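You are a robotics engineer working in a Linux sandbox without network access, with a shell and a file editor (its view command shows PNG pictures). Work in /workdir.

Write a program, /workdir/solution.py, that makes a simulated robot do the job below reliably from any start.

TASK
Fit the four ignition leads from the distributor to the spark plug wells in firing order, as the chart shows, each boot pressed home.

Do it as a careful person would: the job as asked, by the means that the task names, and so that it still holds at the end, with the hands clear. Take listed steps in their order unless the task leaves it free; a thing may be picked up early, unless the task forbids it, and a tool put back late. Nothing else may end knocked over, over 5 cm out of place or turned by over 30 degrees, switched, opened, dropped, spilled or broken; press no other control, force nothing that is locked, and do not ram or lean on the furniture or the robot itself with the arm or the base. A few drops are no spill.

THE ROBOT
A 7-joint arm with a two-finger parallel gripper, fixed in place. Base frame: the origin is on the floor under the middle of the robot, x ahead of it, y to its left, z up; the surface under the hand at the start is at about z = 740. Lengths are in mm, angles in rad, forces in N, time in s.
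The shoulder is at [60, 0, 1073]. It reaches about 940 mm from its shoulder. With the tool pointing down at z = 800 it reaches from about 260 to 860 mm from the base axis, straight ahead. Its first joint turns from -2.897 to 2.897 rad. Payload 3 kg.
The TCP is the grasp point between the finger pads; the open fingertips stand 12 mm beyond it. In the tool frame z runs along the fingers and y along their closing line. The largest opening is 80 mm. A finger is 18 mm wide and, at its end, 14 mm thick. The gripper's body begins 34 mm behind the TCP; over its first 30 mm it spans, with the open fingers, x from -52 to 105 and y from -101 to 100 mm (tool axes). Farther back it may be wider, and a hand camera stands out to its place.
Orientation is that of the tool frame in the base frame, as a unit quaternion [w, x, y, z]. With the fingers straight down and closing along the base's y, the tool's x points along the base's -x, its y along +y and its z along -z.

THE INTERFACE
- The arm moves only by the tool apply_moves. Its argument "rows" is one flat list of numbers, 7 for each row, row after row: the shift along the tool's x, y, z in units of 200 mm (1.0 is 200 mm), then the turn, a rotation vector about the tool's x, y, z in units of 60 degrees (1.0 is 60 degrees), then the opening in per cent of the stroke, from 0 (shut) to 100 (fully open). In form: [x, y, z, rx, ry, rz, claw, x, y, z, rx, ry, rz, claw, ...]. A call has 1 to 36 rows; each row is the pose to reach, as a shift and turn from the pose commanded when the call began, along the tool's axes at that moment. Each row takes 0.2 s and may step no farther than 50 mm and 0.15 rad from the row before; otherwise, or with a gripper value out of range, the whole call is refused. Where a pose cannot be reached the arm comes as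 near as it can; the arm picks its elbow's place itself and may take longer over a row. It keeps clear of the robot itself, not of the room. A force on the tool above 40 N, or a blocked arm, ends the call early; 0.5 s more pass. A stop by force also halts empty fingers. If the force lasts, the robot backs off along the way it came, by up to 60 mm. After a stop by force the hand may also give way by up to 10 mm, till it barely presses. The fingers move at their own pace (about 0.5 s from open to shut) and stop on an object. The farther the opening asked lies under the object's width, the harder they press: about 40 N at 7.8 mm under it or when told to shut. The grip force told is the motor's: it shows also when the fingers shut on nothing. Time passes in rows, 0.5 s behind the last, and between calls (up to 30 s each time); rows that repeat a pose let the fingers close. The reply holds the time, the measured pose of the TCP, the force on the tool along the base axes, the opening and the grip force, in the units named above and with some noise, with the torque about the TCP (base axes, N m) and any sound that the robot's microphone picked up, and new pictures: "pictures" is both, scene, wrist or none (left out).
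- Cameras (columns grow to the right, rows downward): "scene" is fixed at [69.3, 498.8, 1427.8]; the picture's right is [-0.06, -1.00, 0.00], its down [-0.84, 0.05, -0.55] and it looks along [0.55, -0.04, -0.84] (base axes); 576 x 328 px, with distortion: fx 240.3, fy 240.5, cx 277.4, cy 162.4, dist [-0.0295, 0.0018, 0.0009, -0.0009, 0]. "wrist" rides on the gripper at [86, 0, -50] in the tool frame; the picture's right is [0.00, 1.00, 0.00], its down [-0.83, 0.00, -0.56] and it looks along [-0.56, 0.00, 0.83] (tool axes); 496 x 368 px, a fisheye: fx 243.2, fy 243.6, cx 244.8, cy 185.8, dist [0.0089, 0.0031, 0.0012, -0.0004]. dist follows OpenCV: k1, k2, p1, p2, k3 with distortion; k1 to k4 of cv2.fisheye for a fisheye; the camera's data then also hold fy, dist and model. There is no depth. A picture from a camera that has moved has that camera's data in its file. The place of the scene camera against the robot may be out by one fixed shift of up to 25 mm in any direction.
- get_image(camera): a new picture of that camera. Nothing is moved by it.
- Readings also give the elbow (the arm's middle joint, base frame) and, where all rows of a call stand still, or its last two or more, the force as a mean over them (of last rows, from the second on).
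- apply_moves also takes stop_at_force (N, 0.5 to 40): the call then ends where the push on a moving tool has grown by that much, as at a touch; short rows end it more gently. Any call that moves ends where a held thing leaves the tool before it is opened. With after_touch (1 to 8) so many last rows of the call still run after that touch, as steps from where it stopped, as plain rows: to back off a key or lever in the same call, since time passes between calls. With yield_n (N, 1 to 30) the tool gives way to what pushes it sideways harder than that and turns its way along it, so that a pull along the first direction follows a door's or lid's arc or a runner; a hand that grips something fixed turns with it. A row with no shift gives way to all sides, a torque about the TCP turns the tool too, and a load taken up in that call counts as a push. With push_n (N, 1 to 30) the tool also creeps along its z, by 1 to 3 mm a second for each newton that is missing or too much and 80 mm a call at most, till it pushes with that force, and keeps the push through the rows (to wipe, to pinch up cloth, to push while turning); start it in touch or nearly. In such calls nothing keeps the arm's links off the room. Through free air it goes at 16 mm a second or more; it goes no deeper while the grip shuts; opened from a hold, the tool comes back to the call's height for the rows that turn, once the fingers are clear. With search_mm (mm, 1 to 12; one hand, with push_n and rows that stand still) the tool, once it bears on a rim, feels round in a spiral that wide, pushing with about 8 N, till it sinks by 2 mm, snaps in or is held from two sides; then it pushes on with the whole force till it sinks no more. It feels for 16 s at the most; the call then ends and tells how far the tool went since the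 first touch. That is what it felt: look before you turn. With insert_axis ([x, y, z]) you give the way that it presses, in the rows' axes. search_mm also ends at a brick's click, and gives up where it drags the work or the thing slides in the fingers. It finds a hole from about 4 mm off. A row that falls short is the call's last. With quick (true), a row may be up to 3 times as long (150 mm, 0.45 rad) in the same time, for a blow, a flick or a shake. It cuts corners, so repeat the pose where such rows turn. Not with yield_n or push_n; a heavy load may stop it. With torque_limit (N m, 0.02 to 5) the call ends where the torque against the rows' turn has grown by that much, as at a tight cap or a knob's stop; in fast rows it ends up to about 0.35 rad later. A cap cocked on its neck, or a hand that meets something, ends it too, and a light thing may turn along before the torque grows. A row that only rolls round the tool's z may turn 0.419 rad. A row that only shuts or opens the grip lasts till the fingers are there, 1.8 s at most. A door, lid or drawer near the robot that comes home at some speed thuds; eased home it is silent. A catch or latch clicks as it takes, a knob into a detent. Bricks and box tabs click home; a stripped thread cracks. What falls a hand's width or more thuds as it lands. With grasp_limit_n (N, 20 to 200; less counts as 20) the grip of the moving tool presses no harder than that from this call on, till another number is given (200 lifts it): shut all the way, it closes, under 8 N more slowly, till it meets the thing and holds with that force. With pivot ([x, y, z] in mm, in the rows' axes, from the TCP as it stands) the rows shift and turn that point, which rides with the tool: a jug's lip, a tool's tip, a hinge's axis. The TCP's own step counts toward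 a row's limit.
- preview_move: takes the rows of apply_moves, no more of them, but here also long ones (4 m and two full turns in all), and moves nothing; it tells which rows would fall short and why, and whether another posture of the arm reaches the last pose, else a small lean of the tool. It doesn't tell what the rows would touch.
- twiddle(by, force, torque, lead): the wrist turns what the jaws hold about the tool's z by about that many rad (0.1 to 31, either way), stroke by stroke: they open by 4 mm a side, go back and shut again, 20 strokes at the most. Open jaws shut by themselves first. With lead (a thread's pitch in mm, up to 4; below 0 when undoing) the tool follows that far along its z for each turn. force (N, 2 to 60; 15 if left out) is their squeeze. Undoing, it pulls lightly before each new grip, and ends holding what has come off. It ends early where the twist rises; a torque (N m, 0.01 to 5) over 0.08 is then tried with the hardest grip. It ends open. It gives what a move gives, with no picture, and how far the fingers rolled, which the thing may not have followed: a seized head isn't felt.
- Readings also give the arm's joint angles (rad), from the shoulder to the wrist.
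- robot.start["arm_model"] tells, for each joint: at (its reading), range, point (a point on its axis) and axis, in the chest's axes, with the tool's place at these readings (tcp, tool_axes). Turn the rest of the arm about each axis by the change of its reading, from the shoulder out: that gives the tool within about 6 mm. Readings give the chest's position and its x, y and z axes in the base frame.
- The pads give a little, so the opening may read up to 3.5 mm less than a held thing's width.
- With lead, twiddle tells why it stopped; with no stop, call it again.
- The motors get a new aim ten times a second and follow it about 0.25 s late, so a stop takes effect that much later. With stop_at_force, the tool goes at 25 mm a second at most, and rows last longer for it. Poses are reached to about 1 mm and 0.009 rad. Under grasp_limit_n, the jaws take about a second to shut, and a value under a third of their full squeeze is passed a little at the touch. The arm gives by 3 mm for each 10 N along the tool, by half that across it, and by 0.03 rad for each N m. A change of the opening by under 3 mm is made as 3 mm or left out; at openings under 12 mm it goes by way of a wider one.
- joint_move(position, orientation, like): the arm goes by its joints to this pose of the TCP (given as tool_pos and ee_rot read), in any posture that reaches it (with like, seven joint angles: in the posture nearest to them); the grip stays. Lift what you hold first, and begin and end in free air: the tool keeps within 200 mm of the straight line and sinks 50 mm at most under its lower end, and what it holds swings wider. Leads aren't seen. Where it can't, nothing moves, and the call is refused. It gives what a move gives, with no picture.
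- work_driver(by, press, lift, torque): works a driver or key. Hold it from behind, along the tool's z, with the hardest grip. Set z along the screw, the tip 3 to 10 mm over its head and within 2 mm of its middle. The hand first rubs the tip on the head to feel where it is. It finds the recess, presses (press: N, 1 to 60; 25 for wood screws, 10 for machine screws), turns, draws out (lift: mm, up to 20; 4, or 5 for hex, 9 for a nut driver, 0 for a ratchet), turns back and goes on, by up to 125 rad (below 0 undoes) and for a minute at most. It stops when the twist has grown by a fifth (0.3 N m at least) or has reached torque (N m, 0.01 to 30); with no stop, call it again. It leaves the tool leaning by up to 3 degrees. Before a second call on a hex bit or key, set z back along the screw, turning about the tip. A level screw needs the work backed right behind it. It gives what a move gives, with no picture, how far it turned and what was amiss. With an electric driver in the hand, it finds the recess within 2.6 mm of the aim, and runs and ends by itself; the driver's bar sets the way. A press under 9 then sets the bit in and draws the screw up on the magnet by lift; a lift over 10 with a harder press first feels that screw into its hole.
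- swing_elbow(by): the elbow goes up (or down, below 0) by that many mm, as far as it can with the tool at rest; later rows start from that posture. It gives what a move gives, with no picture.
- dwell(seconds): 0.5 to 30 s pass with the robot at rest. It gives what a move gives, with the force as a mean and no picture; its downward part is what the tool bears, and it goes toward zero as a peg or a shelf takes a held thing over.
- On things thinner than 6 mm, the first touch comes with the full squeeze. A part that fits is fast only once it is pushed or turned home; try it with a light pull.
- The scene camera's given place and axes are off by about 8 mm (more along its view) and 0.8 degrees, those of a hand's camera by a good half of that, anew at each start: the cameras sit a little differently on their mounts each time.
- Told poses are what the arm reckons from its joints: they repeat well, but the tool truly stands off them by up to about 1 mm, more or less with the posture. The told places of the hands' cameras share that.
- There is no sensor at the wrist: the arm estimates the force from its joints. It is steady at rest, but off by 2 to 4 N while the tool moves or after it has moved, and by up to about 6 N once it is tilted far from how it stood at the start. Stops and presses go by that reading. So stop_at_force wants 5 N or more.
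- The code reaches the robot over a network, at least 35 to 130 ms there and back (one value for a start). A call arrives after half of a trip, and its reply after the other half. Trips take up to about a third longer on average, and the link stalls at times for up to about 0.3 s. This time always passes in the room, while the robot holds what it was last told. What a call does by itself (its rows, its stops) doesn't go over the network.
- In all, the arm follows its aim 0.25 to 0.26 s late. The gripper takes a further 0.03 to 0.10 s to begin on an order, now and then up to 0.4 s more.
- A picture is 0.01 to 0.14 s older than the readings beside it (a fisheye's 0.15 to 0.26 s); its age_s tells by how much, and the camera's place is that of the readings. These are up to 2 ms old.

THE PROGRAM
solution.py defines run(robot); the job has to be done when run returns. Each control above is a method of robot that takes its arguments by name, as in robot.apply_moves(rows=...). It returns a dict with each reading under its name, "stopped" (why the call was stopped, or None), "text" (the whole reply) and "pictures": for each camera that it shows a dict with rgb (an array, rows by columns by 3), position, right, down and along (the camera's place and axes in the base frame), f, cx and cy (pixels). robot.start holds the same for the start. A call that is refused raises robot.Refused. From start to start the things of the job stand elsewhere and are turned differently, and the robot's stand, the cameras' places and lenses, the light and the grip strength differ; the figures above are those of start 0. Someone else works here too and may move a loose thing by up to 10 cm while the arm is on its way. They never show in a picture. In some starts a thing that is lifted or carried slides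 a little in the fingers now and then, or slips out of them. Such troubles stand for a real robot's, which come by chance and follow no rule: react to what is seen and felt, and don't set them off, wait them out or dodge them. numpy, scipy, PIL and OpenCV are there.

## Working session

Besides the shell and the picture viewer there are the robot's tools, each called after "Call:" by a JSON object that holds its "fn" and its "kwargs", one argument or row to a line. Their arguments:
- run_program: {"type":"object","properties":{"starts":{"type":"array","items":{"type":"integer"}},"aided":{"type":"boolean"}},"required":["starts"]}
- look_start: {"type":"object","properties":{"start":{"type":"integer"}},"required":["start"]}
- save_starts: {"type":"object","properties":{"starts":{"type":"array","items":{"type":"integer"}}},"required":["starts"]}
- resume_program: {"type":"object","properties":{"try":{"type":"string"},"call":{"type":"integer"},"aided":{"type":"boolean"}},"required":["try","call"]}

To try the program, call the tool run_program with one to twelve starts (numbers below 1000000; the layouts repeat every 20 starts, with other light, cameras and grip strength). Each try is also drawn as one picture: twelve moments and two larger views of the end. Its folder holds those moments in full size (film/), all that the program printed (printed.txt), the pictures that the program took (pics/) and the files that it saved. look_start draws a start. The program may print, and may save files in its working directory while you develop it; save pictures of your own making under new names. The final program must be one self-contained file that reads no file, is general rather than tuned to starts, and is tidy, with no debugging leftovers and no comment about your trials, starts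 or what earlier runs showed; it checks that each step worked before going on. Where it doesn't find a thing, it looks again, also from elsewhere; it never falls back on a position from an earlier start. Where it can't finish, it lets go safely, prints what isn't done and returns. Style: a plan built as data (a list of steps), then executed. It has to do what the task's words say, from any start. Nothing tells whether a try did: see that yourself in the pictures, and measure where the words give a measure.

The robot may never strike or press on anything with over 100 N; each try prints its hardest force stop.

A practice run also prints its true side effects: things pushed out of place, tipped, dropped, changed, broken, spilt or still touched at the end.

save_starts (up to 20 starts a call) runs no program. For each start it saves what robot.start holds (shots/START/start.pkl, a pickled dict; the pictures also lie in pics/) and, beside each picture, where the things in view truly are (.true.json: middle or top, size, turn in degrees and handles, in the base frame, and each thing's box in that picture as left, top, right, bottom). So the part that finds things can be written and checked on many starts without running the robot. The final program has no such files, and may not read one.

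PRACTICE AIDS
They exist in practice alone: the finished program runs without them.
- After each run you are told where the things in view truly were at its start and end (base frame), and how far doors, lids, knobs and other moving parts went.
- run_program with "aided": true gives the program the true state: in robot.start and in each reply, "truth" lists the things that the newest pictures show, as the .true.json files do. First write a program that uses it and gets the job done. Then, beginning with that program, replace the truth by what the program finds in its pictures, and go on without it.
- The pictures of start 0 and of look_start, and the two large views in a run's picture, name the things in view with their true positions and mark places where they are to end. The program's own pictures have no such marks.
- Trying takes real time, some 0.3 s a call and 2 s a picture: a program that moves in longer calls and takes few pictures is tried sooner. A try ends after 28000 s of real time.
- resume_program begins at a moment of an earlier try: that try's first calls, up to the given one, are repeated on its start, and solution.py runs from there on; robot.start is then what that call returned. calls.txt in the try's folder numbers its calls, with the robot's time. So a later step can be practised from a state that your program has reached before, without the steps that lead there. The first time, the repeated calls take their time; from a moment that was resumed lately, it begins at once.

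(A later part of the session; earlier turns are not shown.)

```bash
cd /workdir; cat src/f_arm.py src/g_plan.py
```

```text
# ---------------------------------------------------------------- the arm

STANCES = np.array([(0, 0)] + [(side * swivel, -side * roll) for swivel, roll in (
    (1.2, 0.8), (1.15, 2.3), (0.6, 0.4), (0.3, 1.8), (1.7, 1.0), (2.1, 1.2)) for side in (1, -1)])  # joints 3 and 5


class Kinematics:
    """The arm's joints, for sorting out many poses at once."""

    def __init__(self, start):
        model, chest = start["arm_model"], np.array(start["chest position"])
        self.home = np.array(model["at"])
        self.low, self.high = np.array(model["range"]).T
        self.points, self.axes = np.array(model["point"]) + chest, unit(model["axis"])
        self.tcp, self.tool_axes = np.array(model["tcp"]) + chest, np.array(model["tool_axes"]).T
        self.shoulder = self.points[0]
        self.mast = np.array([-157, 150 * np.sign(start["pictures"]["scene"]["position"][1])])

    def forward(self, joints):
        rotation, shift = np.tile(np.eye(3), (len(joints), 1, 1)), np.zeros((len(joints), 3))
        points, axes = [], []
        for point, axis, angle in zip(self.points, self.axes, (joints - self.home).T[..., None, None]):
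            points.append(rotation @ point + shift)
            axes.append(rotation @ axis)
            skew = np.cross(np.eye(3), axis)
            rotation = rotation @ (np.eye(3) + np.sin(angle) * skew + (1 - np.cos(angle)) * (skew @ skew))
            shift = points[-1] - rotation @ point
        return rotation @ self.tcp + shift, rotation @ self.tool_axes, np.stack(points, 1), np.stack(axes, 1)

    def solve(self, places, axes, joints, rounds=30):
        """The joint angles for these poses that lie nearest to the given ones, and what error is left."""
        for _ in range(rounds):
            tcp, tool_axes, points, hinges = self.forward(joints)
            twist = np.cross(tool_axes, axes, axis=-2).sum(2) / 2
            cosine = (np.sum(tool_axes * axes, (1, 2)) - 1) / 2
            error = np.hstack([(places - tcp) / 300, unit(twist) * np.arctan2(norm(twist), cosine)[:, None]])
            lever = np.concatenate([np.cross(hinges, tcp[:, None] - points) / 300, hinges], 2)
            step = lever @ np.linalg.solve(lever.transpose(0, 2, 1) @ lever + 1e-3 * np.eye(6), error[..., None])
            joints = np.clip(joints + step[..., 0] / np.maximum(1, np.abs(step).max(1) / 0.4), self.low, self.high)
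        return joints, norm(error)

    def ease(self, joints, error):
        """How far postures are from the joints' ends, a straight wrist or arm, a low elbow and the camera's mast."""
        to_ends = np.minimum(joints - self.low, self.high - joints).min(1)
        elbow = self.forward(joints)[2][:, 3]
        room = np.min([to_ends, np.abs(joints[:, 5]), joints[:, 3] - 0.55, (elbow[:, 2] - self.shoulder[2] + 40) / 250,
                       (norm(elbow[:, :2] - self.mast) - 110) / 200], 0)
        return np.where(error < 0.01, np.minimum(room, 0.5), -1)

    def trail(self, places, axes, joints):
        """The least ease on each path (a row of poses) when it is begun in these postures."""
        ease = 1
        for knot in range(places.shape[1]):
            joints, error = self.solve(places[:, knot], axes[:, knot], joints, rounds=3)
            ease = np.minimum(ease, self.ease(joints, error))
        return ease

    def postures(self, places, axes, stances=STANCES):
        """For each path, the best posture to begin it in and its least ease on the way."""
        count = len(stances)
        swivel, roll = np.tile(stances, (len(places), 1)).T
        places, axes = np.repeat(places, count, 0), np.repeat(axes, count, 0)
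        seeds = np.tile([0, 0, 0, 2.1, 0, 0.9, 0], (len(places), 1))
        seeds[:, 0], seeds[:, 1] = azimuth_of(places[:, 0] - self.shoulder) - swivel, 0.2 + 0.5 * np.abs(swivel)
        seeds[:, 2], seeds[:, 4] = swivel, roll
        left = self.forward(seeds)[1].transpose(0, 2, 1) @ axes[:, 0]
        middle = (self.low[6] + self.high[6]) / 2
        seeds[:, 6] = middle + wrap(np.arctan2(left[:, 1, 0] - left[:, 0, 1], left[:, 0, 0] + left[:, 1, 1]) - middle)
        first, _ = self.solve(places[:, 0], axes[:, 0], np.clip(seeds, self.low, self.high))
        ease = self.trail(places, axes, first)
        best = (np.minimum(ease, 0.35) - 0.04 * np.abs(swivel) - 0.02 * np.abs(roll)).reshape(-1, count).argmax(1)
        best += np.arange(0, len(ease), count)
        return first[best], ease[best]

    def upright(self, joints):
        """The postures near these with the upper arm upright and the hand high: between them the way is always open."""
        bearing, _, _, heading = self.polar(*self.forward(joints)[:2]).T[:4]
        postures = np.tile([0, 0.02, 0, 1.45, 0, 1.67, 0], (len(joints), 1))
        postures[:, 0], postures[:, 2], postures[:, 6] = joints[:, 0], bearing - joints[:, 0], -heading
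        return np.clip(postures, self.low + 0.1, self.high - 0.1)

    def stops(self, start, goal):
        """Postures on the straight way between two, so close that the tool neither dips nor bulges much between them."""
        places = self.forward(np.linspace(start, goal, 13))[0]
        dip, bulge = places[[0, -1], 2].min() - places[:, 2].min(), norm(places - np.linspace(places[0], places[-1], 13)).max()
        if dip < 25 and bulge < 120 and np.abs((goal - start) * [1, 1, 1, 1, 0.7, 1, 0.35]).max() < 1.2:
            return [goal]
        return self.stops(start, (start + goal) / 2) + self.stops((start + goal) / 2, goal)

    def polar(self, places, axes):
        """Poses as bearing, reach and height round the shoulder, heading off the bearing, and tilt."""
        offset = places - self.shoulder
        bearing = azimuth_of(offset)
        heading = azimuth_of(-(turn(swing(axes[..., 2], -UP)) @ axes)[..., 0])
        tilt = rotvec_of(lean(heading, 0).transpose(0, 2, 1) @ axes)
        return np.column_stack([bearing, norm(offset[:, :2]), places[:, 2],
                                wrap(heading - bearing - np.pi / 4) + np.pi / 4, tilt])

    def arc(self, start, goal, shares):
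        """Poses at these shares of a way that goes round the shoulder and keeps the wrist within its turn."""
        first, last = self.polar(np.array([start[0], goal[0]]), np.array([start[1], goal[1]]))
        way = first + np.outer(shares, last - first)
        places = self.shoulder * [1, 1, 0] + way[:, 1:2] * level(way[:, 0]) + way[:, 2:3] * UP
        return list(zip(places, lean(way[:, 0] + way[:, 3], 0) @ turn(way[:, 4:])))


class Arm:
    """The robot's controls. A pose is a pair: the TCP's place and the tool's axes as columns."""

    def __init__(self, robot):
        self.robot, self.reading = robot, robot.start
        self.kinematics = Kinematics(robot.start)
        self.opening = 80.0
        self.mount, self.gains = np.zeros(7), np.ones(3)  # corrections for the wrist camera
        self.heard = Counter()  # how many boots have snapped home and popped out so far

    @property
    def pose(self):
        w, x, y, z = self.reading["ee_rot"]
        return np.array(self.reading["tool_pos"], float), Rotation.from_quat([x, y, z, w]).as_matrix()

    @property
    def force(self):
        return np.array(self.reading.get("mean force", self.reading["contact_force"]), float)

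    @property
    def joints(self):
        return np.array(self.reading["joint angles"], float)

    @property
    def width(self):
        return self.reading["gripper_width"]

    @property
    def holding(self):
        return self.opening == 0 and self.width > 2

    def listen(self, reply):
        self.heard.update(sound for sound in ("snap", "pop") if sound in reply["text"])
        return reply

    def offsets(self, path):
        """The shifts and turns, along the tool's axes, from the present pose to those of a path."""
        place, axes = self.pose
        offsets = [np.zeros(6)]
        for goal, goal_axes in path:
            short = rotvec_of(axes.T @ goal_axes)
            rotvec = min((short, short - 2 * np.pi * unit(short)), key=lambda r: norm(r - offsets[-1][3:]))
            offsets.append(np.concatenate([(goal - place) @ axes, rotvec]))
        return np.array(offsets)

    def rows(self, offsets):
        scaled = np.column_stack([offsets / np.repeat([200, np.pi / 3], 3), np.full(len(offsets), self.opening / 0.8)])
        return scaled.ravel().tolist()

    def can_follow(self, path):
        offsets = self.offsets(path)[1:]
        offsets = offsets[np.unique(np.linspace(0, len(offsets) - 1, 36).round().astype(int))]
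        try:
            reply = self.robot.preview_move(rows=self.rows(offsets))
        except self.robot.Refused as refusal:
            note("preview refused", refusal)  # DEV
            return False
        if "would fall short" in reply: note("preview", reply["text"][:200])  # DEV
        return "would fall short" not in reply

    def follow(self, path, step=40.0, swivel=0.13, rest=0, **options):
        """Go through these poses by at most step and swivel in a row; False if a touch ended it."""
        while True:
            knots, rows, owners = self.offsets(path), [], []
            for index, (start, goal) in enumerate(zip(knots, knots[1:])):
                change = goal - start
                count = int(np.ceil(max(norm(change[:3]) / step, norm(change[3:]) / swivel, 1)))
                rows += list(np.linspace(start, goal, count + 1)[1:])
                owners += [index] * count
            room = 36 - rest
            rows = rows[:room]
            self.reading = self.listen(self.robot.apply_moves(rows=self.rows(np.array(rows + rows[-1:] * rest)), **options))
            note_move(self, path)  # DEV
            if self.reading["stopped"]:
                return False
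            if len(owners) <= room:
                return True
            path = path[owners[room]:]

    def travel(self, path, **options):
        """Follow a path through free air to its end."""
        if not self.follow(path, **options):
            raise Trouble(f"the arm was stopped: {self.reading['stopped']}")
        if norm(self.pose[0] - path[-1][0]) > 25:
            raise Trouble("the arm fell short")

    def swing_to(self, pose, joints):
        """Go by the joints to a pose, in this posture."""
        x, y, z, w = Rotation.from_matrix(pose[1]).as_quat().tolist()
        self.reading = self.listen(self.robot.joint_move(position=pose[0].tolist(), orientation=[w, x, y, z], like=joints.tolist()))
        note_move(self, [pose])  # DEV
        if self.reading["stopped"]:
            raise Trouble(f"the arm was stopped: {self.reading['stopped']}")

    def set_jaws(self, opening):
        self.opening = opening
        self.follow([self.pose], rest=2)

    def photo(self, camera="wrist"):
        reply = self.listen(self.robot.get_image(camera=camera))
        picture = reply["pictures"][camera]
        note_picture(self, camera, picture, reply)  # DEV
        if camera == "scene":
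            return View(picture)
        picture = dict(picture, rgb=(picture["rgb"] * self.gains).astype(np.float32))
        return View(picture, self.pose, hand_outline(self.pose, self.width)).remount(self.mount)


# ---------------------------------------------------------------- planning moves

HIGH = 375.0  # a height of the TCP over the table that clears the chart and the fitted leads
LANE = 560.0  # and one at which a carried lead clears them, too
GRIP_BACK = 19.0  # the fingers take a boot this far behind its shoulder
APPROACH = 60.0  # how far the open hand comes in on the table
SHORT_APPROACH = 32.0  # and among the arched cables
LEAST_PLAY = 7.0  # the open jaws are at least this much wider than what they take
WELL_ANGLES = (40, 45, -70, -80)  # between fingers and boot: holds that suit both the table and the wells
LIFT_ANGLES = (90, -90, 70, -70, 55, 110, -110, -125, -140)
LIFT_STEPS = (3, 9, 15, 19)  # from either end of a cable's line: where a lead may be lifted by its cable
STANDING_ANGLES = {50: 0, 40: 3, 60: 2, 30: 30, -40: 25, -50: 15, -60: 10, -75: 10}  # and their prices


def stacked(paths):
    return np.array([[pose[0] for pose in path] for path in paths]), np.array([[pose[1] for pose in path] for path in paths])


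def held_boot(kind, angle, offset):
    """A boot in the tool frame: at an angle to the fingers, its axis this far toward their tips."""
    axis = np.array([np.sin(angle), 0, np.cos(angle)])
    return Boot(kind, GRIP_BACK * axis - offset * hand_side(axis), axis)


def holds_at(kind, angles):
    return [held_boot(kind, angle * DEG, offset) for angle in angles for offset in ((4, 10) if kind is CABLE else (2, 7.3))]


def standing_holds(kind):
    """The holds for a boot that stands, each with its price."""
    return {held: price for angle, price in STANDING_ANGLES.items() for held in holds_at(kind, [angle])}


def hand_side(axis):
    """The direction, in the tool frame, from a held boot's axis to the hand."""
    return np.sign(axis[0]) * unit([axis[2], 0, -axis[0]])


def way_out(held):
    """The direction, in the tool frame, in which the open hand leaves a boot."""
    return unit(hand_side(held.axis) - UP)


def loop_side(held, side):
    """The direction, in the tool frame, from a held plug boot to its lead's other boot."""
    return side * np.sign(held.axis[0]) * np.array([0, 1, 0])


def hang_of(held, side):
    """Where, in the tool frame, a lead's other boot hangs beside a plug boot that is held upright."""
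    return 47 * loop_side(held, side) - 3 * hand_side(held.axis)


def poses_round(held, boot, step):
    """Tool poses all round a boot's axis in which it would sit in the hand as held does."""
    first, second = across(boot.axis)
    rolls = np.arange(0, 360, step)[:, None] * DEG
    closing = np.cos(rolls) * first + np.sin(rolls) * second
    outer = np.stack(np.broadcast_arrays(boot.axis, closing, np.cross(boot.axis, closing)), -1)
    axes = outer @ np.array([held.axis, [0, 1, 0], np.cross(held.axis, [0, 1, 0])])
    return boot.shoulder - axes @ held.shoulder, axes


def aligned(axes, held, boot):
    """The tool pose, turned least from these axes, that puts the held boot where this boot is."""
    axes = turn(swing(axes @ held.axis, boot.axis)) @ axes
    return boot.shoulder - axes @ held.shoulder, axes


def swept(distance, places, axes, parts, way):
    """The clearance at these poses and at three more along a way from each."""
    return np.array([clearance(distance, places + share * way, axes, parts) for share in (0, 0.25, 0.6, 1)])


def at_height(place, height):
    return np.append(place[:2], height)


def shortfall(gap, wanted):
    return np.maximum(wanted - gap, 0)


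@dataclass
class Option:
    """One way to hold a boot at one end of a move."""
    held: Boot
    pose: tuple
    cost: float
    opening: float = 0

    def drawn_back(self, distance):
        """The pose with the open hand so far off the boot."""
        return self.pose[0] + distance * self.pose[1] @ way_out(self.held), self.pose[1]

    @property
< truncated lines 311-468 >
... 140, 4), span(-28, 28, 4), [0])
        spots = room.engine.world(local)
        apart = norm((spots - seat.shoulder)[:, :2])
        column = spots[:, None] + span(30, 180, 30)[:, None] * UP
        others = ball_distance([boot.balls() for key, boot in room.seats.items() if room.is_home(*key)])
        cost = (shortfall(apart, 51) + shortfall(56, apart) + 2.5 * shortfall(others(spots + 20 * UP), 28.5)
                + 0.15 * shortfall(room.cable_distance(but=lead)(column), 20).sum(1) + 0.1 * np.abs(local[:, 1])
                + 0.3 * shortfall(norm(local[:, None] - WELLS).min(1), 14) + 0.6 * shortfall(16, np.abs(local[:, 1])))
        return spots[cost < cost.min() + 25], cost[cost < cost.min() + 25]

    def landings(self, number, holds, lead):
        """Ways to seat a lead's plug boot, each with a place for the other boot, which hangs beside it.

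        The nearer that side is to the lead's tower, the less the cable is twisted in the end.
        The fingers need room there when they come back for it.
        A boot that huddles against the plug boot can only be taken from its own side.
        """
        seat, tower = (self.room.seats[number, kind] for kind in (PLUG, PIN))
        spots, costs = self.standing_places(seat, lead)
        approaches = np.array([(azimuth_of(-way.pose[1][:, 2]), way.cost) for way in self.seatings(seat, holds_at(PLUG, [50]))] or [(0, 0)])
        neighbours, options = self.room.boot_distance(), []
        for seating in self.seatings(seat, holds):
            hang, toward_hand = np.array([hang_of(seating.held, lead.side), hand_side(seating.held.axis)]) @ seating.pose[1].T
            beside, huddled = azimuth_of(hang), azimuth_of(hang - 35 * toward_hand)
            cost = (costs + 30 * shortfall(0.05, np.abs(wrap(azimuth_of(spots - seat.shoulder) - beside)))
                    + shortfall(neighbours(spots + 20 * (toward_hand + UP)), 36)
                    + 6 * abs(wrap(azimuth_of(tower.shoulder - seat.shoulder) - beside))
                    + lead.huddling * np.min(approaches[:, 1] + 60 * shortfall(0.2, np.abs(wrap(approaches[:, 0] - huddled)))))
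            options.append((replace(seating, cost=seating.cost + cost.min()), spots[cost.argmin()]))
        return sorted(options, key=lambda pair: pair[0].cost)

    def deliveries(self, number, holds, lead, up=UP):
        """Moves that bring a lifted plug boot to its well, and set its other boot down beside it on the way.

        The lead is given as it lay, and up as the side it was taken from. A bent one is tilted to hang as usual.
        """
        moves = []
        for seating, spot in self.landings(number, holds, lead):
            held, axes = seating.held, seating.pose[1]
            if sum(move.held is held for move in moves) >= 30:
                continue
            usual, toward_hand = unit(0.3 * loop_side(held, lead.side) - held.axis), hand_side(held.axis)
            tilt = swing(lead.bulk(up) @ [held.axis, np.cross(held.axis, toward_hand), toward_hand], usual)
            for share, tilted_early, price in ((1, False, 0), (1, True, 6), (0.5, False, 15)):
                tilted = axes @ turn(share * tilt)
                over = spot - axes @ hang_of(held, lead.side) - tilted @ held.tip
                before = over + 45 * axes @ toward_hand
                descent = at_height(before, self.room.table + HIGH), before + 150 * UP, over + 90 * UP, over + 12 * UP
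                start, down = self.in_lane((before, axes))
                path = self.through((start, tilted if tilted_early else down), *((place, tilted) for place in descent), seating.hover)
                moves.append(Move(held, path + [seating.pose], seating.cost + price, landing=spot))
        return self.workable(moves)

    def well_holds(self, number, lead):
        """The holds in which a loose lead's plug boot can go into this well, each with its price."""
        moves = self.deliveries(number, holds_at(PLUG, WELL_ANGLES), lead) if PLUG in lead.boots else []
        return {move.held: move.cost - moves[0].cost + 8 * (move.held.axis[0] < 0) for move in reversed(moves)}

    def liftings(self, lead, well_holds):
        """Moves that lift a loose lead, the best first: in a hold for the well or, at a price, in any other."""
        moves = self.pickups(lead, lead.boots[PLUG], well_holds) if well_holds else []
        for boot in [*lead.boots.values(), *lead.cable_pieces(LIFT_STEPS, 1), *lead.cable_pieces(LIFT_STEPS, -1)]:
            price = {PLUG: 35, PIN: 50, CABLE: 80}[boot.kind]
            if all(move.cost > price + 10 for move in moves):
                moves += self.pickups(lead, boot, {held: price + 5 * abs(held.axis[2]) for held in holds_at(boot.kind, LIFT_ANGLES)})
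        return sorted(moves, key=lambda move: move.cost)

    def tethered_paths(self, grasp, seating, anchor, sweep, upright):
        """Ways of a boot to its seat, each with a price: round its anchor by this sweep, as high as its cable lets it."""
        (start, start_axes), (end, end_axes) = grasp.pose, seating.pose
        top = 55 + max([end[2]] + [lead.line[:, 2].max() for lead in self.room.leads if anchor not in lead.boots.values()])
        first, chord = ((place - anchor.tail) * [1, 1, 0] for place in (start, end))
        tether = 180 if grasp.held.kind is CABLE else 275
        for detour, beyond in product((0, 70, -70), (0, 45)):
            via = 0.7 * chord + detour * unit(np.cross(UP, chord))
            angles = azimuth_of(first) + span(0.25, 0.75, 0.25) * (sweep + wrap(azimuth_of(via) - azimuth_of(chord)))
            track = np.array([first, *max(norm(first), 60) * level(angles), via, chord + beyond * end_axes @ hand_side(grasp.held.axis)])
            progress = np.cumsum(np.append(0, norm(np.diff(track, axis=0)) / 100 + np.abs(wrap(np.diff(azimuth_of(track))))))
            rises = np.minimum(0.855 * np.sqrt(np.maximum(tether ** 2 - norm(track) ** 2, 73 ** 2)), top - anchor.tail[2])
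            turns = [turn(upright * swing(axes[:, 2], -UP)) @ axes
                     for _, axes in self.kinematics.arc(grasp.pose, seating.pose, progress / progress[-1])]
            way = self.through(grasp.pose, (start + 40 * UP, start_axes), *zip(anchor.tail + track + rises[:, None] * UP, turns),
                               (seating.hover[0] + 20 * UP, end_axes), seating.hover)
            yield way + [seating.pose], (abs(detour) + beyond) / 25 + 2 * upright

    def winding(self, options, anchor):
        """For each option: the wrist's heading, and how far round from straight ahead the cable's fixed end lies."""
        places, axes = (array[:, 0] for array in stacked([[option.pose] for option in options]))
        bearing, _, _, heading = self.kinematics.polar(places, axes).T[:4]
        facing = bearing + heading + np.pi * (options[0].held.axis[0] < 0)
        return facing, wrap(azimuth_of(anchor.tail - places) - facing)

    def pairings(self, grasps, seatings, anchor):
        """The best pairs of a grasp and a seating in one hold, each with its cost and its sweep round the anchor.

        It costs more where the cable has to go round the hand or is left twisted.
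        """
        (facing, aside), (end_facing, end_aside) = self.winding(grasps, anchor), self.winding(seatings, anchor)
        sweep = wrap((end_facing + end_aside)[None] - (facing + aside)[:, None])
        sweep = np.array([sweep, sweep - 2 * np.pi * np.sign(sweep)])
        spin = end_facing[None] - facing[:, None]
        cost = (np.add.outer([option.cost for option in grasps], [option.cost for option in seatings])
                + 25 * (shortfall(1.7, np.abs(aside))[:, None] + shortfall(1.5, np.abs(aside[:, None] + sweep - spin)))
                + 25 * shortfall(1.5, np.abs(wrap(spin / 2 - sweep))) + 4 * np.abs(spin) + 2 * np.abs(sweep))
        return [(cost[way, i, j], grasps[i], seatings[j], sweep[way, i, j]) for way, i, j in np.argwhere(cost < cost.min() + 40)]

    def transfers(self, lead, boot, seat, anchor):
        """Moves that take a boot to its seat while the lead's other boot, the anchor, is seated."""
        holds = standing_holds(boot.kind)
        grasps = self.grasps(lead, boot, holds)
        seatings = self.seatings(seat, {grasp.held: None for grasp in grasps}, lead, boot)
        note("   options", len(grasps), min([g.cost for g in grasps] + [999]), len(seatings), min([g.cost for g in seatings] + [999]))  # DEV
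        pairs = []
        for held in holds:
            starts, ends = ([option for option in options if option.held is held] for options in (grasps, seatings))
            chosen = []
            for pair in sorted(self.pairings(starts, ends, anchor), key=lambda pair: pair[0]) if starts and ends else ():
                if len(chosen) < 10 and not any(pair[1].is_like(other[1]) and pair[2].is_like(other[2]) for other in chosen):
                    chosen.append(pair)
            pairs += chosen
        boots, cables = self.room.boot_distance(but=boot), self.room.cable_distance(but=lead)
        moves = []
        for (cost, grasp, end, sweep), upright in product(sorted(pairs, key=lambda pair: pair[0])[:60], (0, 1)):
            parts = np.concatenate([*hand_balls(2 * boot.kind.radius), grasp.held.balls()])
            ways = []
            for path, price in self.tethered_paths(grasp, end, anchor, sweep, upright):
                places, axes = (array[0] for array in stacked([path[1:-1]]))
                price += sum(weight * shortfall(clearance(distance, places, axes, parts), 3).sum()
                             for distance, weight in ((boots, 3), (cables, 0.2)))
                ways.append((path, cost + price))
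            moves.append(Move(grasp.held, *min(ways, key=lambda way: way[1]), self.way_down(grasp, 40 if upright else 130), grasp.opening))
        return self.workable(moves)

    def rightings(self, lead, anchor, well):
        """Moves that lift a lead's free boot by its cable and stand it on the cover beside this well."""
        spots, costs = self.standing_places(well, lead)
        end, length = lead.line[-1], BOOT_BACK + other_kind(anchor.kind).tip_length
        spot = spots[np.argmin(costs + norm(spots - end) / 8 + np.abs(self.room.engine.local(spots)[:, 1]) / 2)]
        others, moves = self.room.cable_distance(but=lead), []
        for piece in lead.cable_pieces((1, 4, 7), -1):
            if others(piece.at(-GRIP_BACK)) > 8 and least_cost(moves) > 30:
                goal = Boot(CABLE, spot + (norm(piece.shoulder - end) + length) * UP, -UP)
                moves += [replace(move, landing=spot) for move in self.transfers(lead, piece, goal, anchor)]
        return sorted(moves, key=lambda move: move.cost)

    def pressings(self, lead, boot, seat):
        """Moves that take a boot that stands in its seat's mouth and press it down."""
        grasps = sorted(self.grasps(lead, boot, standing_holds(boot.kind)), key=lambda grasp: grasp.cost)[:60]
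        return self.workable([Move(grasp.held, [grasp.pose, aligned(grasp.pose[1], grasp.held, seat)], grasp.cost,
                                   self.way_down(grasp, 60), grasp.opening) for grasp in grasps])

    def route_gap(self, route):
        """The least gap between anything and the hand, its load or the forearm, on straight ways between postures."""
        joints = np.concatenate([np.linspace(a, b, 4 + int(np.abs(b - a).max() / 0.04)) for a, b in zip(route, route[1:])])
        places, axes, points, _ = self.kinematics.forward(joints)
        distance = self.room.any_distance()
        hand = np.concatenate(hand_balls(self.arm.opening))
        to_column = norm((carried(places, axes, hand) - self.kinematics.shoulder)[..., :2]) - hand[:, 3] - 110
        to_load = min(places[:, 2].min() - self.room.table - LANE + 130, 15 + distance(places - 250 * UP).min() / 4)
        return min(clearance(distance, places, axes, hand).min(), to_column.min(), to_load if self.arm.holding else np.inf,
                   distance(np.linspace(points[:, 3], points[:, 5], 5)).min() - 75,
                   norm(points[:, 3, :2] - self.kinematics.mast).min() - 90)

    def routes(self, goal):
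        """Ways through free air to a posture, as lists of postures, the best first."""
        kinematics, start = self.kinematics, self.arm.joints
        ends = np.array([start, goal])
        places, axes, _, _ = kinematics.forward(ends)
        bearing, reach, _, heading = kinematics.polar(places, axes).T[:4]
        above = kinematics.shoulder * [1, 1, 0] + np.clip(reach, 400, 660)[:, None] * level(bearing)
        above[:, 2] = np.maximum(places[:, 2], self.room.table + HIGH)
        raised = kinematics.solve(above, axes, ends)[0]
        plain = kinematics.postures(above[:, None] + 30 * UP, lean(bearing + np.clip(heading, -1.6, 3.1), 0)[:, None], STANCES[:1])[0]
        routes = [[goal], [raised[1], goal], [raised[0], goal], [*raised, goal], [raised[0], *plain, raised[1], goal],
                  [raised[0], *kinematics.upright(ends), raised[1], goal]]
        way = stacked([kinematics.arc(*zip(above, axes), (0.25, 0.5, 0.75))])
        between, error = kinematics.solve(way[0][0], way[1][0], np.linspace(*raised, 5)[1:-1])
        if kinematics.ease(between, error).min() > 0.05:
            routes.append([raised[0], *between, raised[1], goal])
        wanted = min(30, self.route_gap([start, start]) - 2, self.route_gap([goal, goal]) - 2)
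        return sorted(routes, key=lambda route: shortfall(self.route_gap([start] + route), wanted) + 0.1 * len(route))

    def viewpoints(self, target, eye, axes=None):
        """Poses, each with its posture, that show a target from as near to this eye point as may be."""
        bearing = azimuth_of(eye - self.kinematics.shoulder)
        angles = lattice(span(-100, 180, 20) * DEG, span(-50, 30, 10) * DEG) if axes is None else np.zeros((1, 2))
        axes = lean(bearing + angles[:, 0], angles[:, 1:]) if axes is None else axes[None]
        shifts = lattice((0, -50, -100, -160, -230, 60, 130), (0, 40, 90, 150, -50)) @ np.array([level(bearing), UP])
        eyes, axes = np.repeat(eye + shifts, len(axes), 0), np.tile(axes, (len(shifts), 1, 1))
        places = eyes - axes @ CAMERA_PLACE
        askew = np.arccos(np.clip(np.sum(unit(target - eyes) * (axes @ CAMERA_SIGHT), 1), -1, 1))
        cost = np.add.outer(norm(shifts) / 100, np.abs(angles + [0, 0.3]) @ [0.2, 0.2]).ravel() + 3 * askew ** 2
        cost += shortfall(clearance(self.room.any_distance(), places, axes, np.concatenate(hand_balls(80))), 25)
        cost += shortfall(norm((places - 150 * axes[..., 2] - self.kinematics.shoulder)[:, :2]), 290) / 20
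        for batch in np.array_split(np.argsort(cost), 1 + len(cost) // 60):
            joints, ease = self.kinematics.postures(places[batch, None], axes[batch, None], STANCES[:3])
            for index, posture in zip(batch[ease > 0.15], joints[ease > 0.15]):
                if cost[index] < 8:
                    yield (places[index], axes[index]), posture
```

```bash
cd /workdir; sed -n 78,260p src/g_plan.py
```

```text
def shortfall(gap, wanted):
    return np.maximum(wanted - gap, 0)


@dataclass
class Option:
    """One way to hold a boot at one end of a move."""
    held: Boot
    pose: tuple
    cost: float
    opening: float = 0

    def drawn_back(self, distance):
        """The pose with the open hand so far off the boot."""
        return self.pose[0] + distance * self.pose[1] @ way_out(self.held), self.pose[1]

    @property
    def hover(self):
        """The pose with the boot's tip just over its seat."""
        return self.pose[0] + UP * (self.held.kind.tip_length + 8), self.pose[1]

    def is_like(self, other):
        return self.held is other.held and np.sum(self.pose[1] * other.pose[1]) > 2.95 and norm(self.pose[0] - other.pose[0]) < 40


@dataclass
class Move:
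    """A planned path of the hand with a boot, the open hand's way in to its start, and the posture to begin in."""
    held: Boot
    path: list
    cost: float
    way_in: list = field(default_factory=list)
    opening: float = 0
    joints: np.ndarray = None
    landing: np.ndarray = None  # where the lead's free boot comes to stand

    @property
    def poses(self):
        return self.way_in + self.path


def least_cost(moves):
    return min((move.cost for move in moves), default=np.inf)


class Planner:
    def __init__(self, arm, room):
        self.arm, self.room, self.kinematics = arm, room, arm.kinematics

    def within_reach(self, options, limit=500):
        """The cheapest options that the arm reaches, dearer where it has to strain."""
        options = sorted(options, key=lambda option: option.cost)[:limit]
        if not options:
            return []
        _, ease = self.kinematics.postures(*stacked([[option.pose] for option in options]), STANCES[:5])
        return [replace(option, cost=option.cost + 30 * shortfall(room, 0.2)) for option, room in zip(options, ease) if room > 0.08]

    def grasps(self, lead, boot, holds):
        """The ways to take a boot in these holds, which are given with a price each."""
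        room = self.room
        fingers, body = hand_balls(2 * boot.kind.radius + LEAST_PLAY)
        hand, shutting = np.concatenate([fingers, body]), np.concatenate([fingers, hand_balls(0)[0]])
        cable = lead.cable_balls()
        boots, others, own = room.boot_distance(but=boot), room.cable_distance(but=lead), ball_distance([cable])
        stray = ball_distance([cable[norm(np.cross(cable[:, :3] - boot.shoulder, boot.axis)) > 9]])
        options = []
        for held, price in holds.items():
            places, axes = poses_round(held, boot, 7.5)
            way = APPROACH * axes @ way_out(held)
            body_gap, finger_gap = (swept(room.solid_distance, places, axes, part, way).min(0) for part in (body, fingers))
            free = (body_gap > 3) & (finger_gap > 0.8)
            places, axes, way = places[free], axes[free], way[free]
            spare = np.clip(swept(boots, places, axes, fingers, way).min(0) - 2, 0, 3)
            cost = (price + norm(held.at(-GRIP_BACK)) / 2 + shortfall(body_gap[free], 8) + 5 * shortfall(finger_gap[free], 2.5)
                    + 8 * shortfall(swept(boots, places, axes, hand, way).min(0), 3) + shortfall(spare, 3)
                    + 1.5 * shortfall(swept(own, places, axes, hand, way), 3).sum(0)
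                    + 0.35 * shortfall(swept(others, places + way / 3, axes, body, 120 * UP), 5).sum(0)
                    + sum(6 * shortfall(clearance(distance, places, axes, shutting), 2) for distance in (boots, others, stray))
                    + room.misgivings(places, axes))
            options += [Option(held, pose, total, 2 * (boot.kind.radius + more) + LEAST_PLAY)
                        for *pose, total, more in zip(places, axes, cost, spare)]
        return self.within_reach(options)

    def seatings(self, seat, holds, lead=None, boot=None):
        """The ways to hold a boot, in these holds, as it goes down into its seat."""
        room = self.room
        fingers, body = hand_balls(2 * seat.kind.radius + 6)
        hand = np.concatenate([fingers, body])
        boots, cables = room.boot_distance(but=boot), room.cable_distance(but=lead)
        options = []
        for held in holds:
            places, axes = poses_round(held, seat, 7.5)
            way = 40 * axes @ way_out(held)
            gap = clearance(room.solid_distance, places, axes, body)
            cost = (shortfall(gap, 15) + shortfall(clearance(room.solid_distance, places + way, axes, body), 5) / 4
                    + 8 * shortfall(clearance(boots, places, axes, hand), 4)
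                    + 0.25 * shortfall(swept(cables, places, axes, hand, 110 * UP), 8).sum(0) + room.misgivings(places, axes))
            options += [Option(held, pose, price) for *pose, price, free in zip(places, axes, cost, gap > 4) if free]
        return self.within_reach(options)

    def through(self, *poses):
        """A path through these poses with knots close together."""
        path = [poses[0]]
        for start, goal in zip(poses, poses[1:]):
            length = norm(goal[0] - start[0]) / 35 + norm(rotvec_of(start[1].T @ goal[1])) / 0.25
            path += self.kinematics.arc(start, goal, np.linspace(0, 1, int(length) + 2)[1:])
        return path

    def workable(self, moves):
        """Those moves that the arm can go through, each with its posture, the best first."""
        if not moves:
            return []
        longest = max(len(move.poses) for move in moves)
        places, axes = stacked([move.poses + move.path[-1:] * (longest - len(move.poses)) for move in moves])
        for move, *path, posture, ease in zip(moves, places, axes, *self.kinematics.postures(places, axes)):
            free = clearance(self.room.solid_distance, *path, hand_balls(0)[1]).min() > 3
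            move.joints = posture
            move.cost += 80 * shortfall(ease, 0.2) if ease > 0.08 and free else np.inf
        return sorted((move for move in moves if np.isfinite(move.cost)), key=lambda move: move.cost)

    def aloft(self, pose):
        """A pose high over this one, with the fingers down, and drawn toward the engine if it is far out."""
        place, axes = pose
        way = np.linspace(place, self.room.engine.world([0, -90, 0]), 30)
        near = np.append(norm((way - self.kinematics.shoulder)[:-1, :2]) < 660, True)
        return at_height(way[near.argmax()], self.room.table + HIGH), turn(swing(axes[:, 2], -UP)) @ axes

    def in_lane(self, pose):
        """A pose on the bearing of this one, high in front of the engine: there a hanging lead catches on nothing."""
        shoulder = self.kinematics.shoulder
        reach = np.clip(norm((self.room.sockets - shoulder)[:, :2]).min() - 100, 380, 560)
        return at_height(shoulder + reach * level(azimuth_of(pose[0] - shoulder)), self.room.table + LANE), self.aloft(pose)[1]

    def way_down(self, grasp, drop):
        """The open hand's way to a boot. Among the cables it comes from above, lest the fingers thread a loop."""
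        if grasp.pose[0][2] < self.room.table + 30:
            return [grasp.drawn_back(APPROACH)]
        place, axes = grasp.drawn_back(SHORT_APPROACH)
        return self.through(self.aloft((place, axes)), (place + drop * UP, axes), (place, axes))

    def pickups(self, lead, boot, holds):
        """Moves that lift a lead by a boot."""
        grasps = sorted(self.grasps(lead, boot, holds), key=lambda grasp: grasp.cost)[:16]
        return self.workable([Move(grasp.held, self.through(grasp.pose, grasp.hover, self.aloft(grasp.pose)), grasp.cost,
                                   self.way_down(grasp, 30), grasp.opening) for grasp in grasps])

    def layings(self, held, start, sweep):
        """Moves that lay a lifted lead on a free part of the table, where it is easy to take.

        The hand comes down from so far along its y as sweep says, which spreads a loop that hangs straight down.
        """
        room, shoulder, moves = self.room, self.kinematics.shoulder, []
        cases = lattice(span(-600, 600, 25), span(-250, 200, 25), span(-50, 50, 25) * DEG)
        spots = room.engine.world(cases * [1, 1, 0]) + (held.kind.radius + 1 - COVER_HEIGHT) * UP
        frames = np.column_stack([spots, azimuth_of(spots - shoulder) + cases[:, 2]])
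        lead_area = placed(frames, lattice((-45, 0, 45), span(-30, 190, 44), [0]))
        hand_area = placed(frames, lattice((-105, 0, 105), span(-20, 140, 40), [45]))
        others = np.minimum(room.boot_distance()(lead_area), room.cable_distance()(lead_area))
        cost = (np.abs(norm((spots - shoulder)[:, :2]) - 500) / 8 + 8 * np.abs(cases[:, 2]) + norm((spots - start)[:, :2]) / 20
                + shortfall(room.table_margin(lead_area).min(1), 45) + shortfall(others, 25).sum(1) / 8
                + shortfall(room.solid_distance(hand_area).min(1), 20)
                + shortfall(room.engine_distance(lead_area).min(1), 20) / 2)
        for index in np.argsort(cost)[:30]:
            places, axes = poses_round(held, Boot(held.kind, spots[index], -level(frames[index, 3])), 90)
            upper = (axes @ hand_side(held.axis))[:, 2].argmax()
            end = Option(held, (places[upper], axes[upper]), cost[index])
            beside = end.pose[0] + 70 * UP + sweep * end.pose[1][:, 1], end.pose[1]
            path = self.through(self.in_lane(beside), self.aloft(beside), beside, end.hover)
            moves.append(Move(held, path + [end.pose], end.cost))
        return self.workable(moves)

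    def standing_places(self, seat, lead):
        """Places on the cover where a lead's free boot can stand beside this seat, and the cost of each."""
        room = self.room
        local = lattice(span(-140, 140, 4), span(-28, 28, 4), [0])
        spots = room.engine.world(local)
        apart = norm((spots - seat.shoulder)[:, :2])
        column = spots[:, None] + span(30, 180, 30)[:, None] * UP
        others = ball_distance([boot.balls() for key, boot in room.seats.items() if room.is_home(*key)])
        cost = (shortfall(apart, 51) + shortfall(56, apart) + 2.5 * shortfall(others(spots + 20 * UP), 28.5)
                + 0.15 * shortfall(room.cable_distance(but=lead)(column), 20).sum(1) + 0.1 * np.abs(local[:, 1])
```

```bash
cd /workdir; cat src/g_touch.py src/h1_hand.py
```

```text
# ---------------------------------------------------------------- feeling for a seat's mouth

PLAY = 0.7  # between a tip and the wall of its hole
ROUNDING = 3.0  # the radius of a tip's edge
DAB_DEPTH = 9.0
RIM_RADII = {PLUG: np.inf, PIN: 10.5}  # beyond which a tip slides off what lies round the mouth


def bell(x):
    """A bell curve with long tails."""
    return (1 + x * x / 3) ** -2


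def sinking(kind, offsets, slopes):
    """How far the middle of a tip sinks under a hole's rim, so far off its middle and leaning so along x."""
    hole, flat = kind.tip_radius + PLAY, kind.tip_radius - ROUNDING
    rim = hole * level(span(0, 345, 15) * DEG)[:, :2] - offsets[:, None]
    beyond = norm(rim) - kind.tip_radius
    edge = ROUNDING - np.sqrt(ROUNDING ** 2 - np.clip(beyond + ROUNDING, 0, ROUNDING) ** 2)
    wall = np.maximum(beyond, 0) / np.maximum(slopes[:, None] * unit(rim)[..., 0], 0.02)
    on_face = np.hypot(offsets[:, 0] + flat * np.sign(slopes), offsets[:, 1]) > hole
    on_rim = (edge + wall - rim[..., 0] * slopes[:, None]).min(1)
    return np.where(on_face, -flat * np.abs(slopes), np.minimum(on_rim, DAB_DEPTH))


class Hunch:
    """The odds of how a boot truly sits in the hand: its tip ahead, aside and along, and its lean."""

    def __init__(self, held, seat):
        self.held, self.seat = held, seat
        self.directions = np.array([-hand_side(held.axis), [0, 1, 0]])
        self.ticks = span(-18, 18, 0.3), span(-3.6, 3.6, 0.3), span(-21, 21, 3) * DEG, span(-9.8, 18.2, 0.35)
        ahead, aside, leaning, along = np.meshgrid(*self.ticks, indexing="ij", sparse=True)
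        lever = GRIP_BACK + held.kind.tip_length
        slide = along + lever * leaning ** 2 / 2
        self.odds = ((bell(leaning / 0.03) + 0.05 * bell(leaning / 0.15)) * bell((ahead + lever * leaning) / 1.5)
                     * bell(aside / 0.6) * (bell(slide / 1.2) + 0.02 * bell(slide / 8)))

    def best(self):
        """The boot in the tool frame as it most likely sits."""
        odds = ndimage.gaussian_filter(self.odds, (1.5, 1.5, 0, 0))
        row, column = np.unravel_index(odds.sum((2, 3)).argmax(), odds.shape[:2])
        leaning = np.average(self.ticks[2], weights=odds[row, column].sum(1))
        along = np.average(self.ticks[3], weights=odds[row, column].sum(0))
        tip = self.held.tip + np.array([self.ticks[0][row], self.ticks[1][column]]) @ self.directions + along * self.held.axis
        axis = unit(self.held.axis - np.tan(leaning) * self.directions[0])
        return Boot(self.held.kind, tip - self.held.kind.tip_length * axis, axis)

    def learn(self, pose, touched):
        """Take in that, with the hand in this pose, the tip met something or hung in the air outside the mouth."""
        boot, directions = self.held.out_of(pose), self.directions @ pose[1].T
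        flat = unit(directions * [1, 1, 0])
        cases = lattice(*self.ticks[:3])
        tips = boot.tip + cases[:, :2] @ directions - self.seat.shoulder
        heights, off_rim = tips[:, 2:] - self.ticks[3], norm(tips[:, :2])[:, None] > RIM_RADII[boot.kind]
        sunk = sinking(boot.kind, tips @ flat.T, np.tan(cases[:, 2] - np.arcsin(boot.axis @ flat[0])))[:, None]
        spread = 0.2 + 0.15 * np.maximum(sunk, 0) + 2 * off_rim
        chances = bell((heights + sunk) / spread) / spread if touched else off_rim | (heights > -1)
        self.odds *= (chances + 0.002).reshape(self.odds.shape)
        self.odds /= self.odds.sum()


# ---------------------------------------------------------------- handling

PRESSES = ((28, 1.5 * DEG), (30, 3 * DEG), (32, 2 * DEG), (32, 4.5 * DEG), (34, 3 * DEG))  # force and rocking, try by try
TUG_FORCE = 25.0  # the most that the hand pulls on fitted cables
ARM_GIVE = 0.2  # mm for each newton


class Hand:
    """Carries out planned moves, and feels boots into their seats."""

    def __init__(self, arm, room):
        self.arm, self.room, self.planner = arm, room, Planner(arm, room)
        self.held = held_boot(PLUG, np.pi / 2, 0)  # the boot last taken, in the tool frame
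        self.random = np.random.default_rng(0)
        self.repeating = False
        self.engaged = False  # whether the fingers are down at a boot

    def variation(self, count):
        """Random numbers by which a repeated attempt differs from the first."""
        return self.random.normal(size=count) * self.repeating

    def reach(self, pose, joints=None):
        """Go through free air to a pose, in this posture or else in the easiest one."""
        arm = self.arm
        if joints is None:
            joints = arm.kinematics.postures(*stacked([[pose]]))[0][0]
        for skip in (0, 1, 0, 2):
            route = [arm.joints] + self.planner.routes(joints)[skip]
            stops = np.concatenate([arm.kinematics.stops(start, goal) for start, goal in zip(route, route[1:])])
            poses = list(zip(*arm.kinematics.forward(stops)[:2]))[:-1] + [pose]
            with suppress(arm.robot.Refused):
                for stop, posture in zip(poses, stops):
                    arm.swing_to(stop, posture)
                return
            note("   refused", posture)  # DEV
            self.draw_in()
        path = self.planner.through(arm.pose, (at_height(pose[0], max(pose[0][2], arm.pose[0][2])), pose[1]), pose)
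        if not self.is_open(path):
            raise Trouble("the arm found no way")
        arm.travel(path, step=20)

    def draw_in(self):
        """Draw the hand in toward the robot and raise the elbow: from there most ways are open."""
        arm, shoulder = self.arm, self.arm.kinematics.shoulder
        place, axes = self.planner.aloft(arm.pose)
        height = self.room.table + (LANE if arm.holding else HIGH + 40)
        near = at_height(shoulder + 470 * level(azimuth_of(place - shoulder)), height)
        arm.follow(self.planner.through(arm.pose, (at_height(place, max(place[2], arm.pose[0][2])), axes), (near, axes)), step=25)
        with suppress(arm.robot.Refused):
            arm.reading = arm.listen(arm.robot.swing_elbow(by=300))

    def begin(self, moves):
        """Go to the start of the best of these moves that the arm can go through, and give that move."""
        costs = np.array([move.cost for move in moves]) + 4 * self.variation(len(moves))
        for _ in moves[:6]:
            move = moves[costs.argmin()]
            note_plan(self, move)  # DEV
            self.reach(move.poses[0], move.joints)
            if self.arm.can_follow(move.poses):
                return move
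            costs += [np.inf if other is move else 20 * (norm(other.joints - move.joints) < 0.6) for other in moves]
        raise Trouble("the arm has no way to do it")

    def take(self, moves, loose=False):
        """Begin one of these moves and close the fingers on its boot; gives that move."""
        arm = self.arm
        arm.set_jaws(36)
        move = self.begin(moves)
        grasp = move.path[0]
        boot = move.held.out_of(grasp)
        self.held, self.engaged = move.held, True
        if len(move.way_in) > 1:
            arm.travel(move.way_in[:-1], step=20, swivel=0.1)
            arm.follow(move.way_in[-1:], step=5, rest=1, stop_at_force=12)
        if loose and boot.kind is not CABLE:
            match = Sight([arm.photo()], self.room.engine).boot_match(boot.kind, boot.row[None])[0]
            note("   ready", match)  # DEV
            if match < 0.3:
                raise Trouble(f"the {boot.kind.name} is no longer where it was")
        self.room.missed.append(grasp)
        arm.set_jaws(move.opening)
        arm.follow([grasp], step=4, stop_at_force=12)
        arm.photo()  # DEV
        if norm(arm.pose[0] - grasp[0]) > 5:
            raise Trouble("something is in the fingers' way")
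        arm.set_jaws(0)
        if not boot.kind.radius - 1 < arm.width < 2 * boot.kind.radius + 1.5:
            arm.set_jaws(move.opening)
            raise Trouble(f"the fingers did not close on the {boot.kind.name} alone")
        self.held = boot.into(arm.pose)
        self.held.shoulder[1], self.held.axis = 0, unit(self.held.axis * [1, 0, 1])
        return move

    def carry(self, path, **options):
        self.arm.travel(path, step=20, swivel=0.1, rest=2, **options)
        if not self.arm.holding:
            raise Trouble("the lead slipped out of the fingers")

    def dab(self, seat, axes, aside=0):
        """Lower the held boot's tip into a seat's mouth, or so far beside it; False if it meets something."""
        arm = self.arm
        home, axes = aligned(axes, self.held, seat)
        rim = home + seat.kind.tip_length * UP + aside * axes[:, 1]
        rise = max(seat.shoulder[2] + (12 if aside else 3.5) - self.held.out_of(arm.pose).tip[2], 0)
        above = arm.pose[0] + rise * UP
        free = arm.follow([(above, arm.pose[1]), (at_height(rim, max(above[2], rim[2] + 3.5)), axes), (rim - DAB_DEPTH * UP, axes)],
                          step=2, swivel=0.04, stop_at_force=10)
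        if not arm.holding:
            raise Trouble("the lead slipped out of the fingers")
        return free

    def feels_wall(self):
        """Whether the held boot's tip meets something when it is moved aside, as it does in a seat's mouth."""
        place, axes = self.arm.pose
        free = self.arm.follow([(place + 6 * axes[:, 1], axes)], step=0.8, stop_at_force=7)
        note("  wall", not free, (self.arm.pose[0] - place) @ axes, self.arm.force @ axes)  # DEV
        self.arm.follow([(place, axes)], step=2)
        return not free

    def find_mouth(self, seat):
        """Dab where the seat's mouth most likely is, and learn from each touch, till the tip sinks in.

        Now and then a dab beside the mouth tells whether the boot has slid along the fingers.
        """
        arm, hunch, axes = self.arm, Hunch(self.held, seat), self.arm.pose[1]
        arm.photo(); note_truth("held", self.held.out_of(arm.pose))  # DEV
        for count in range(24):
            aside = seat.kind.tip_radius + 3.5 if count % 10 == 2 else 0
            free = self.dab(seat, axes, aside)
            note("  try", (hunch.held.out_of(arm.pose).tip - seat.shoulder) @ np.array([np.cross(axes[:, 1], UP), axes[:, 1], UP]).T)  # DEV
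            depth = seat.shoulder[2] - self.held.out_of(arm.pose).tip[2]
            if not aside and depth > ROUNDING + (0.6 if count > 2 else 3) and self.feels_wall():
                return
            hunch.learn(arm.pose, touched=not free)
            self.held = hunch.best()
        raise Trouble("the boot found no way in")

    def press(self, seat, axes, force, wobble):
        """Press the held boot down, rocking it by this angle so that it doesn't jam; gives the height left."""
        arm = self.arm
        home, axes = aligned(axes, self.held, seat)
        pivot, phases = seat.at(0.3 * seat.kind.tip_length), np.arange(34)[:, None] * 60 * DEG
        rocks = turn(wobble * (np.sin(phases) * axes[:, 1] + np.cos(phases) * np.cross(axes[:, 1], UP) / 2))
        rises = np.linspace(arm.pose[0][2] - home[2] - 2, -10, len(rocks))[:, None]
        places = pivot + np.einsum("nij,nj->ni", rocks, home + np.maximum(rises, 0) * UP - pivot)
        free = clearance(self.room.solid_distance, places, rocks @ axes, hand_balls(0)[1]) > 1.5
        places += np.minimum(rises, 0) * UP - 2 * axes[2, 2] * axes[:, 2] * [1, 1, 0]  # the arm gives most along the tool
        if free.any():
            arm.follow(list(zip(places[free], rocks[free] @ axes)), step=10, stop_at_force=force)
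        note("  press", self.held.out_of(arm.pose).shoulder - seat.shoulder, arm.heard["snap"], arm.force)  # DEV
        return arm.pose[0][2] - home[2]

    def press_home(self, seat, hold):
        """Press an entered boot till it snaps; True if it does. One that jams is let loose to right itself."""
        arm, snaps, axes = self.arm, self.arm.heard["snap"], self.arm.pose[1]
        for count, (force, wobble) in enumerate(PRESSES):
            had_snapped = arm.heard["snap"] > snaps
            left = self.press(seat, axes, force, wobble)
            if arm.force[2] > 8:
                arm.follow([(arm.pose[0] + ARM_GIVE * arm.force, arm.pose[1])])
            if arm.heard["snap"] == snaps and (count or left < -2):
                arm.set_jaws(2 * seat.kind.radius + 5)
                self.held, standing = hold, seat.raised(np.clip(left, 5, seat.kind.tip_length))
                arm.follow([aligned(axes, hold, standing)], step=3, swivel=0.05, stop_at_force=10)
                arm.set_jaws(0)
            if had_snapped or (arm.heard["snap"] > snaps and left < 1.2) or not arm.holding:
                break
        return arm.heard["snap"] > snaps

    def is_open(self, path):
        """Whether the arm can follow this path without the hand's body meeting anything solid."""
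        places, axes = (array[0] for array in stacked([path]))
        return clearance(self.room.solid_distance, places, axes, hand_balls(0)[1]).min() > 2 and self.arm.can_follow(path)

    def ways_up(self, shift):
        """Ways out of the cables for the open hand that begin with this shift, the steepest first."""
        planner, (place, axes) = self.planner, self.arm.pose
        for share, rise in ((1, 130), (1, 50), (1, 0), (0.6, 0), (0, 0)):
            start = place + share * shift
            yield planner.through((start, axes), (start + rise * UP, axes), planner.aloft((start, axes)))
        inward = unit(self.arm.kinematics.shoulder - place)
        for length, way in product((150, 60), unit([UP - axes[:, 2], UP, inward - axes[:, 2], UP + inward])):
            yield [(place + length * way, axes)]

    def let_go(self):
        """Open the fingers and rise clear of the cables. If one holds the hand, go back and try beside."""
        arm = self.arm
        arm.set_jaws(max(arm.opening, 2 * self.held.kind.radius + 8))
        place, axes = arm.pose
        start = place + SHORT_APPROACH * axes @ way_out(self.held)
        asides = np.array([(0, 0, 0), (0, 0, -70), (0, 120, -12), (0, -120, -12), (-90, 0, 0)]) @ axes.T
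        for force, aside in product((10, TUG_FORCE), asides):
            path = next(filter(self.is_open, self.ways_up(start + aside - arm.pose[0])), None)
            if not path or arm.follow(path, step=10, swivel=0.1, stop_at_force=force):
                break
            note("  NB snag", arm.force)  # DEV
            passed = np.argmin([norm(pose[0] - arm.pose[0]) for pose in path])
            arm.follow(path[:passed][:1:-1] + [(start + 25 * UP, axes)], step=10, swivel=0.1, stop_at_force=TUG_FORCE)
        self.engaged = False

    def set_down(self, pose):
        """Lower the held boot to this pose, or till just before it touches."""
        if not self.arm.follow([pose], step=4, stop_at_force=8):
            self.arm.follow([(self.arm.pose[0] + 4 * UP, self.arm.pose[1])])

    def hoist(self):
        """Lift the held lead clear of everything."""
        arm, planner, table, shoulder = self.arm, self.planner, self.room.table, self.arm.kinematics.shoulder
        place, axes = arm.pose
        if place[2] < table + HIGH - 10:
            path = planner.through(arm.pose, (at_height(place, max(place[2], table + 200)), axes), planner.aloft(arm.pose))
            arm.follow(path, step=20, swivel=0.1)
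        if arm.pose[0][2] < table + HIGH - 30:
            self.reach(planner.aloft(arm.pose))
        place, axes = arm.pose
        near = place - shortfall(560, norm((place - shoulder)[:2])) * level(azimuth_of(place - shoulder))
        paths = [planner.through(arm.pose, (at_height(near, table + height), axes)) for height in (LANE, LANE - 90)]
        self.carry(next(filter(arm.can_follow, paths), [arm.pose]))

    def lay_down(self, sweep=0):
        """Lay the held lead on a free part of the table."""
        self.hoist()
        move = self.begin(self.planner.layings(self.held, self.arm.pose[0], sweep))
        self.carry(move.path[:-1])
        self.set_down(move.path[-1])
        self.room.missed = [pose for pose in self.room.missed if pose[0][2] > self.room.table + COVER_HEIGHT]
        self.let_go()

    def put_back(self, move):
        """Take the held boot back along a move to where it was picked up."""
        place, axes = self.arm.pose
        passed = 1 + np.argmin([norm(pose[0] - place) for pose in move.path[1:-1]])
        self.carry([(place + 15 * UP, axes)] + move.path[passed:0:-1])
        self.set_down(move.path[0])
```

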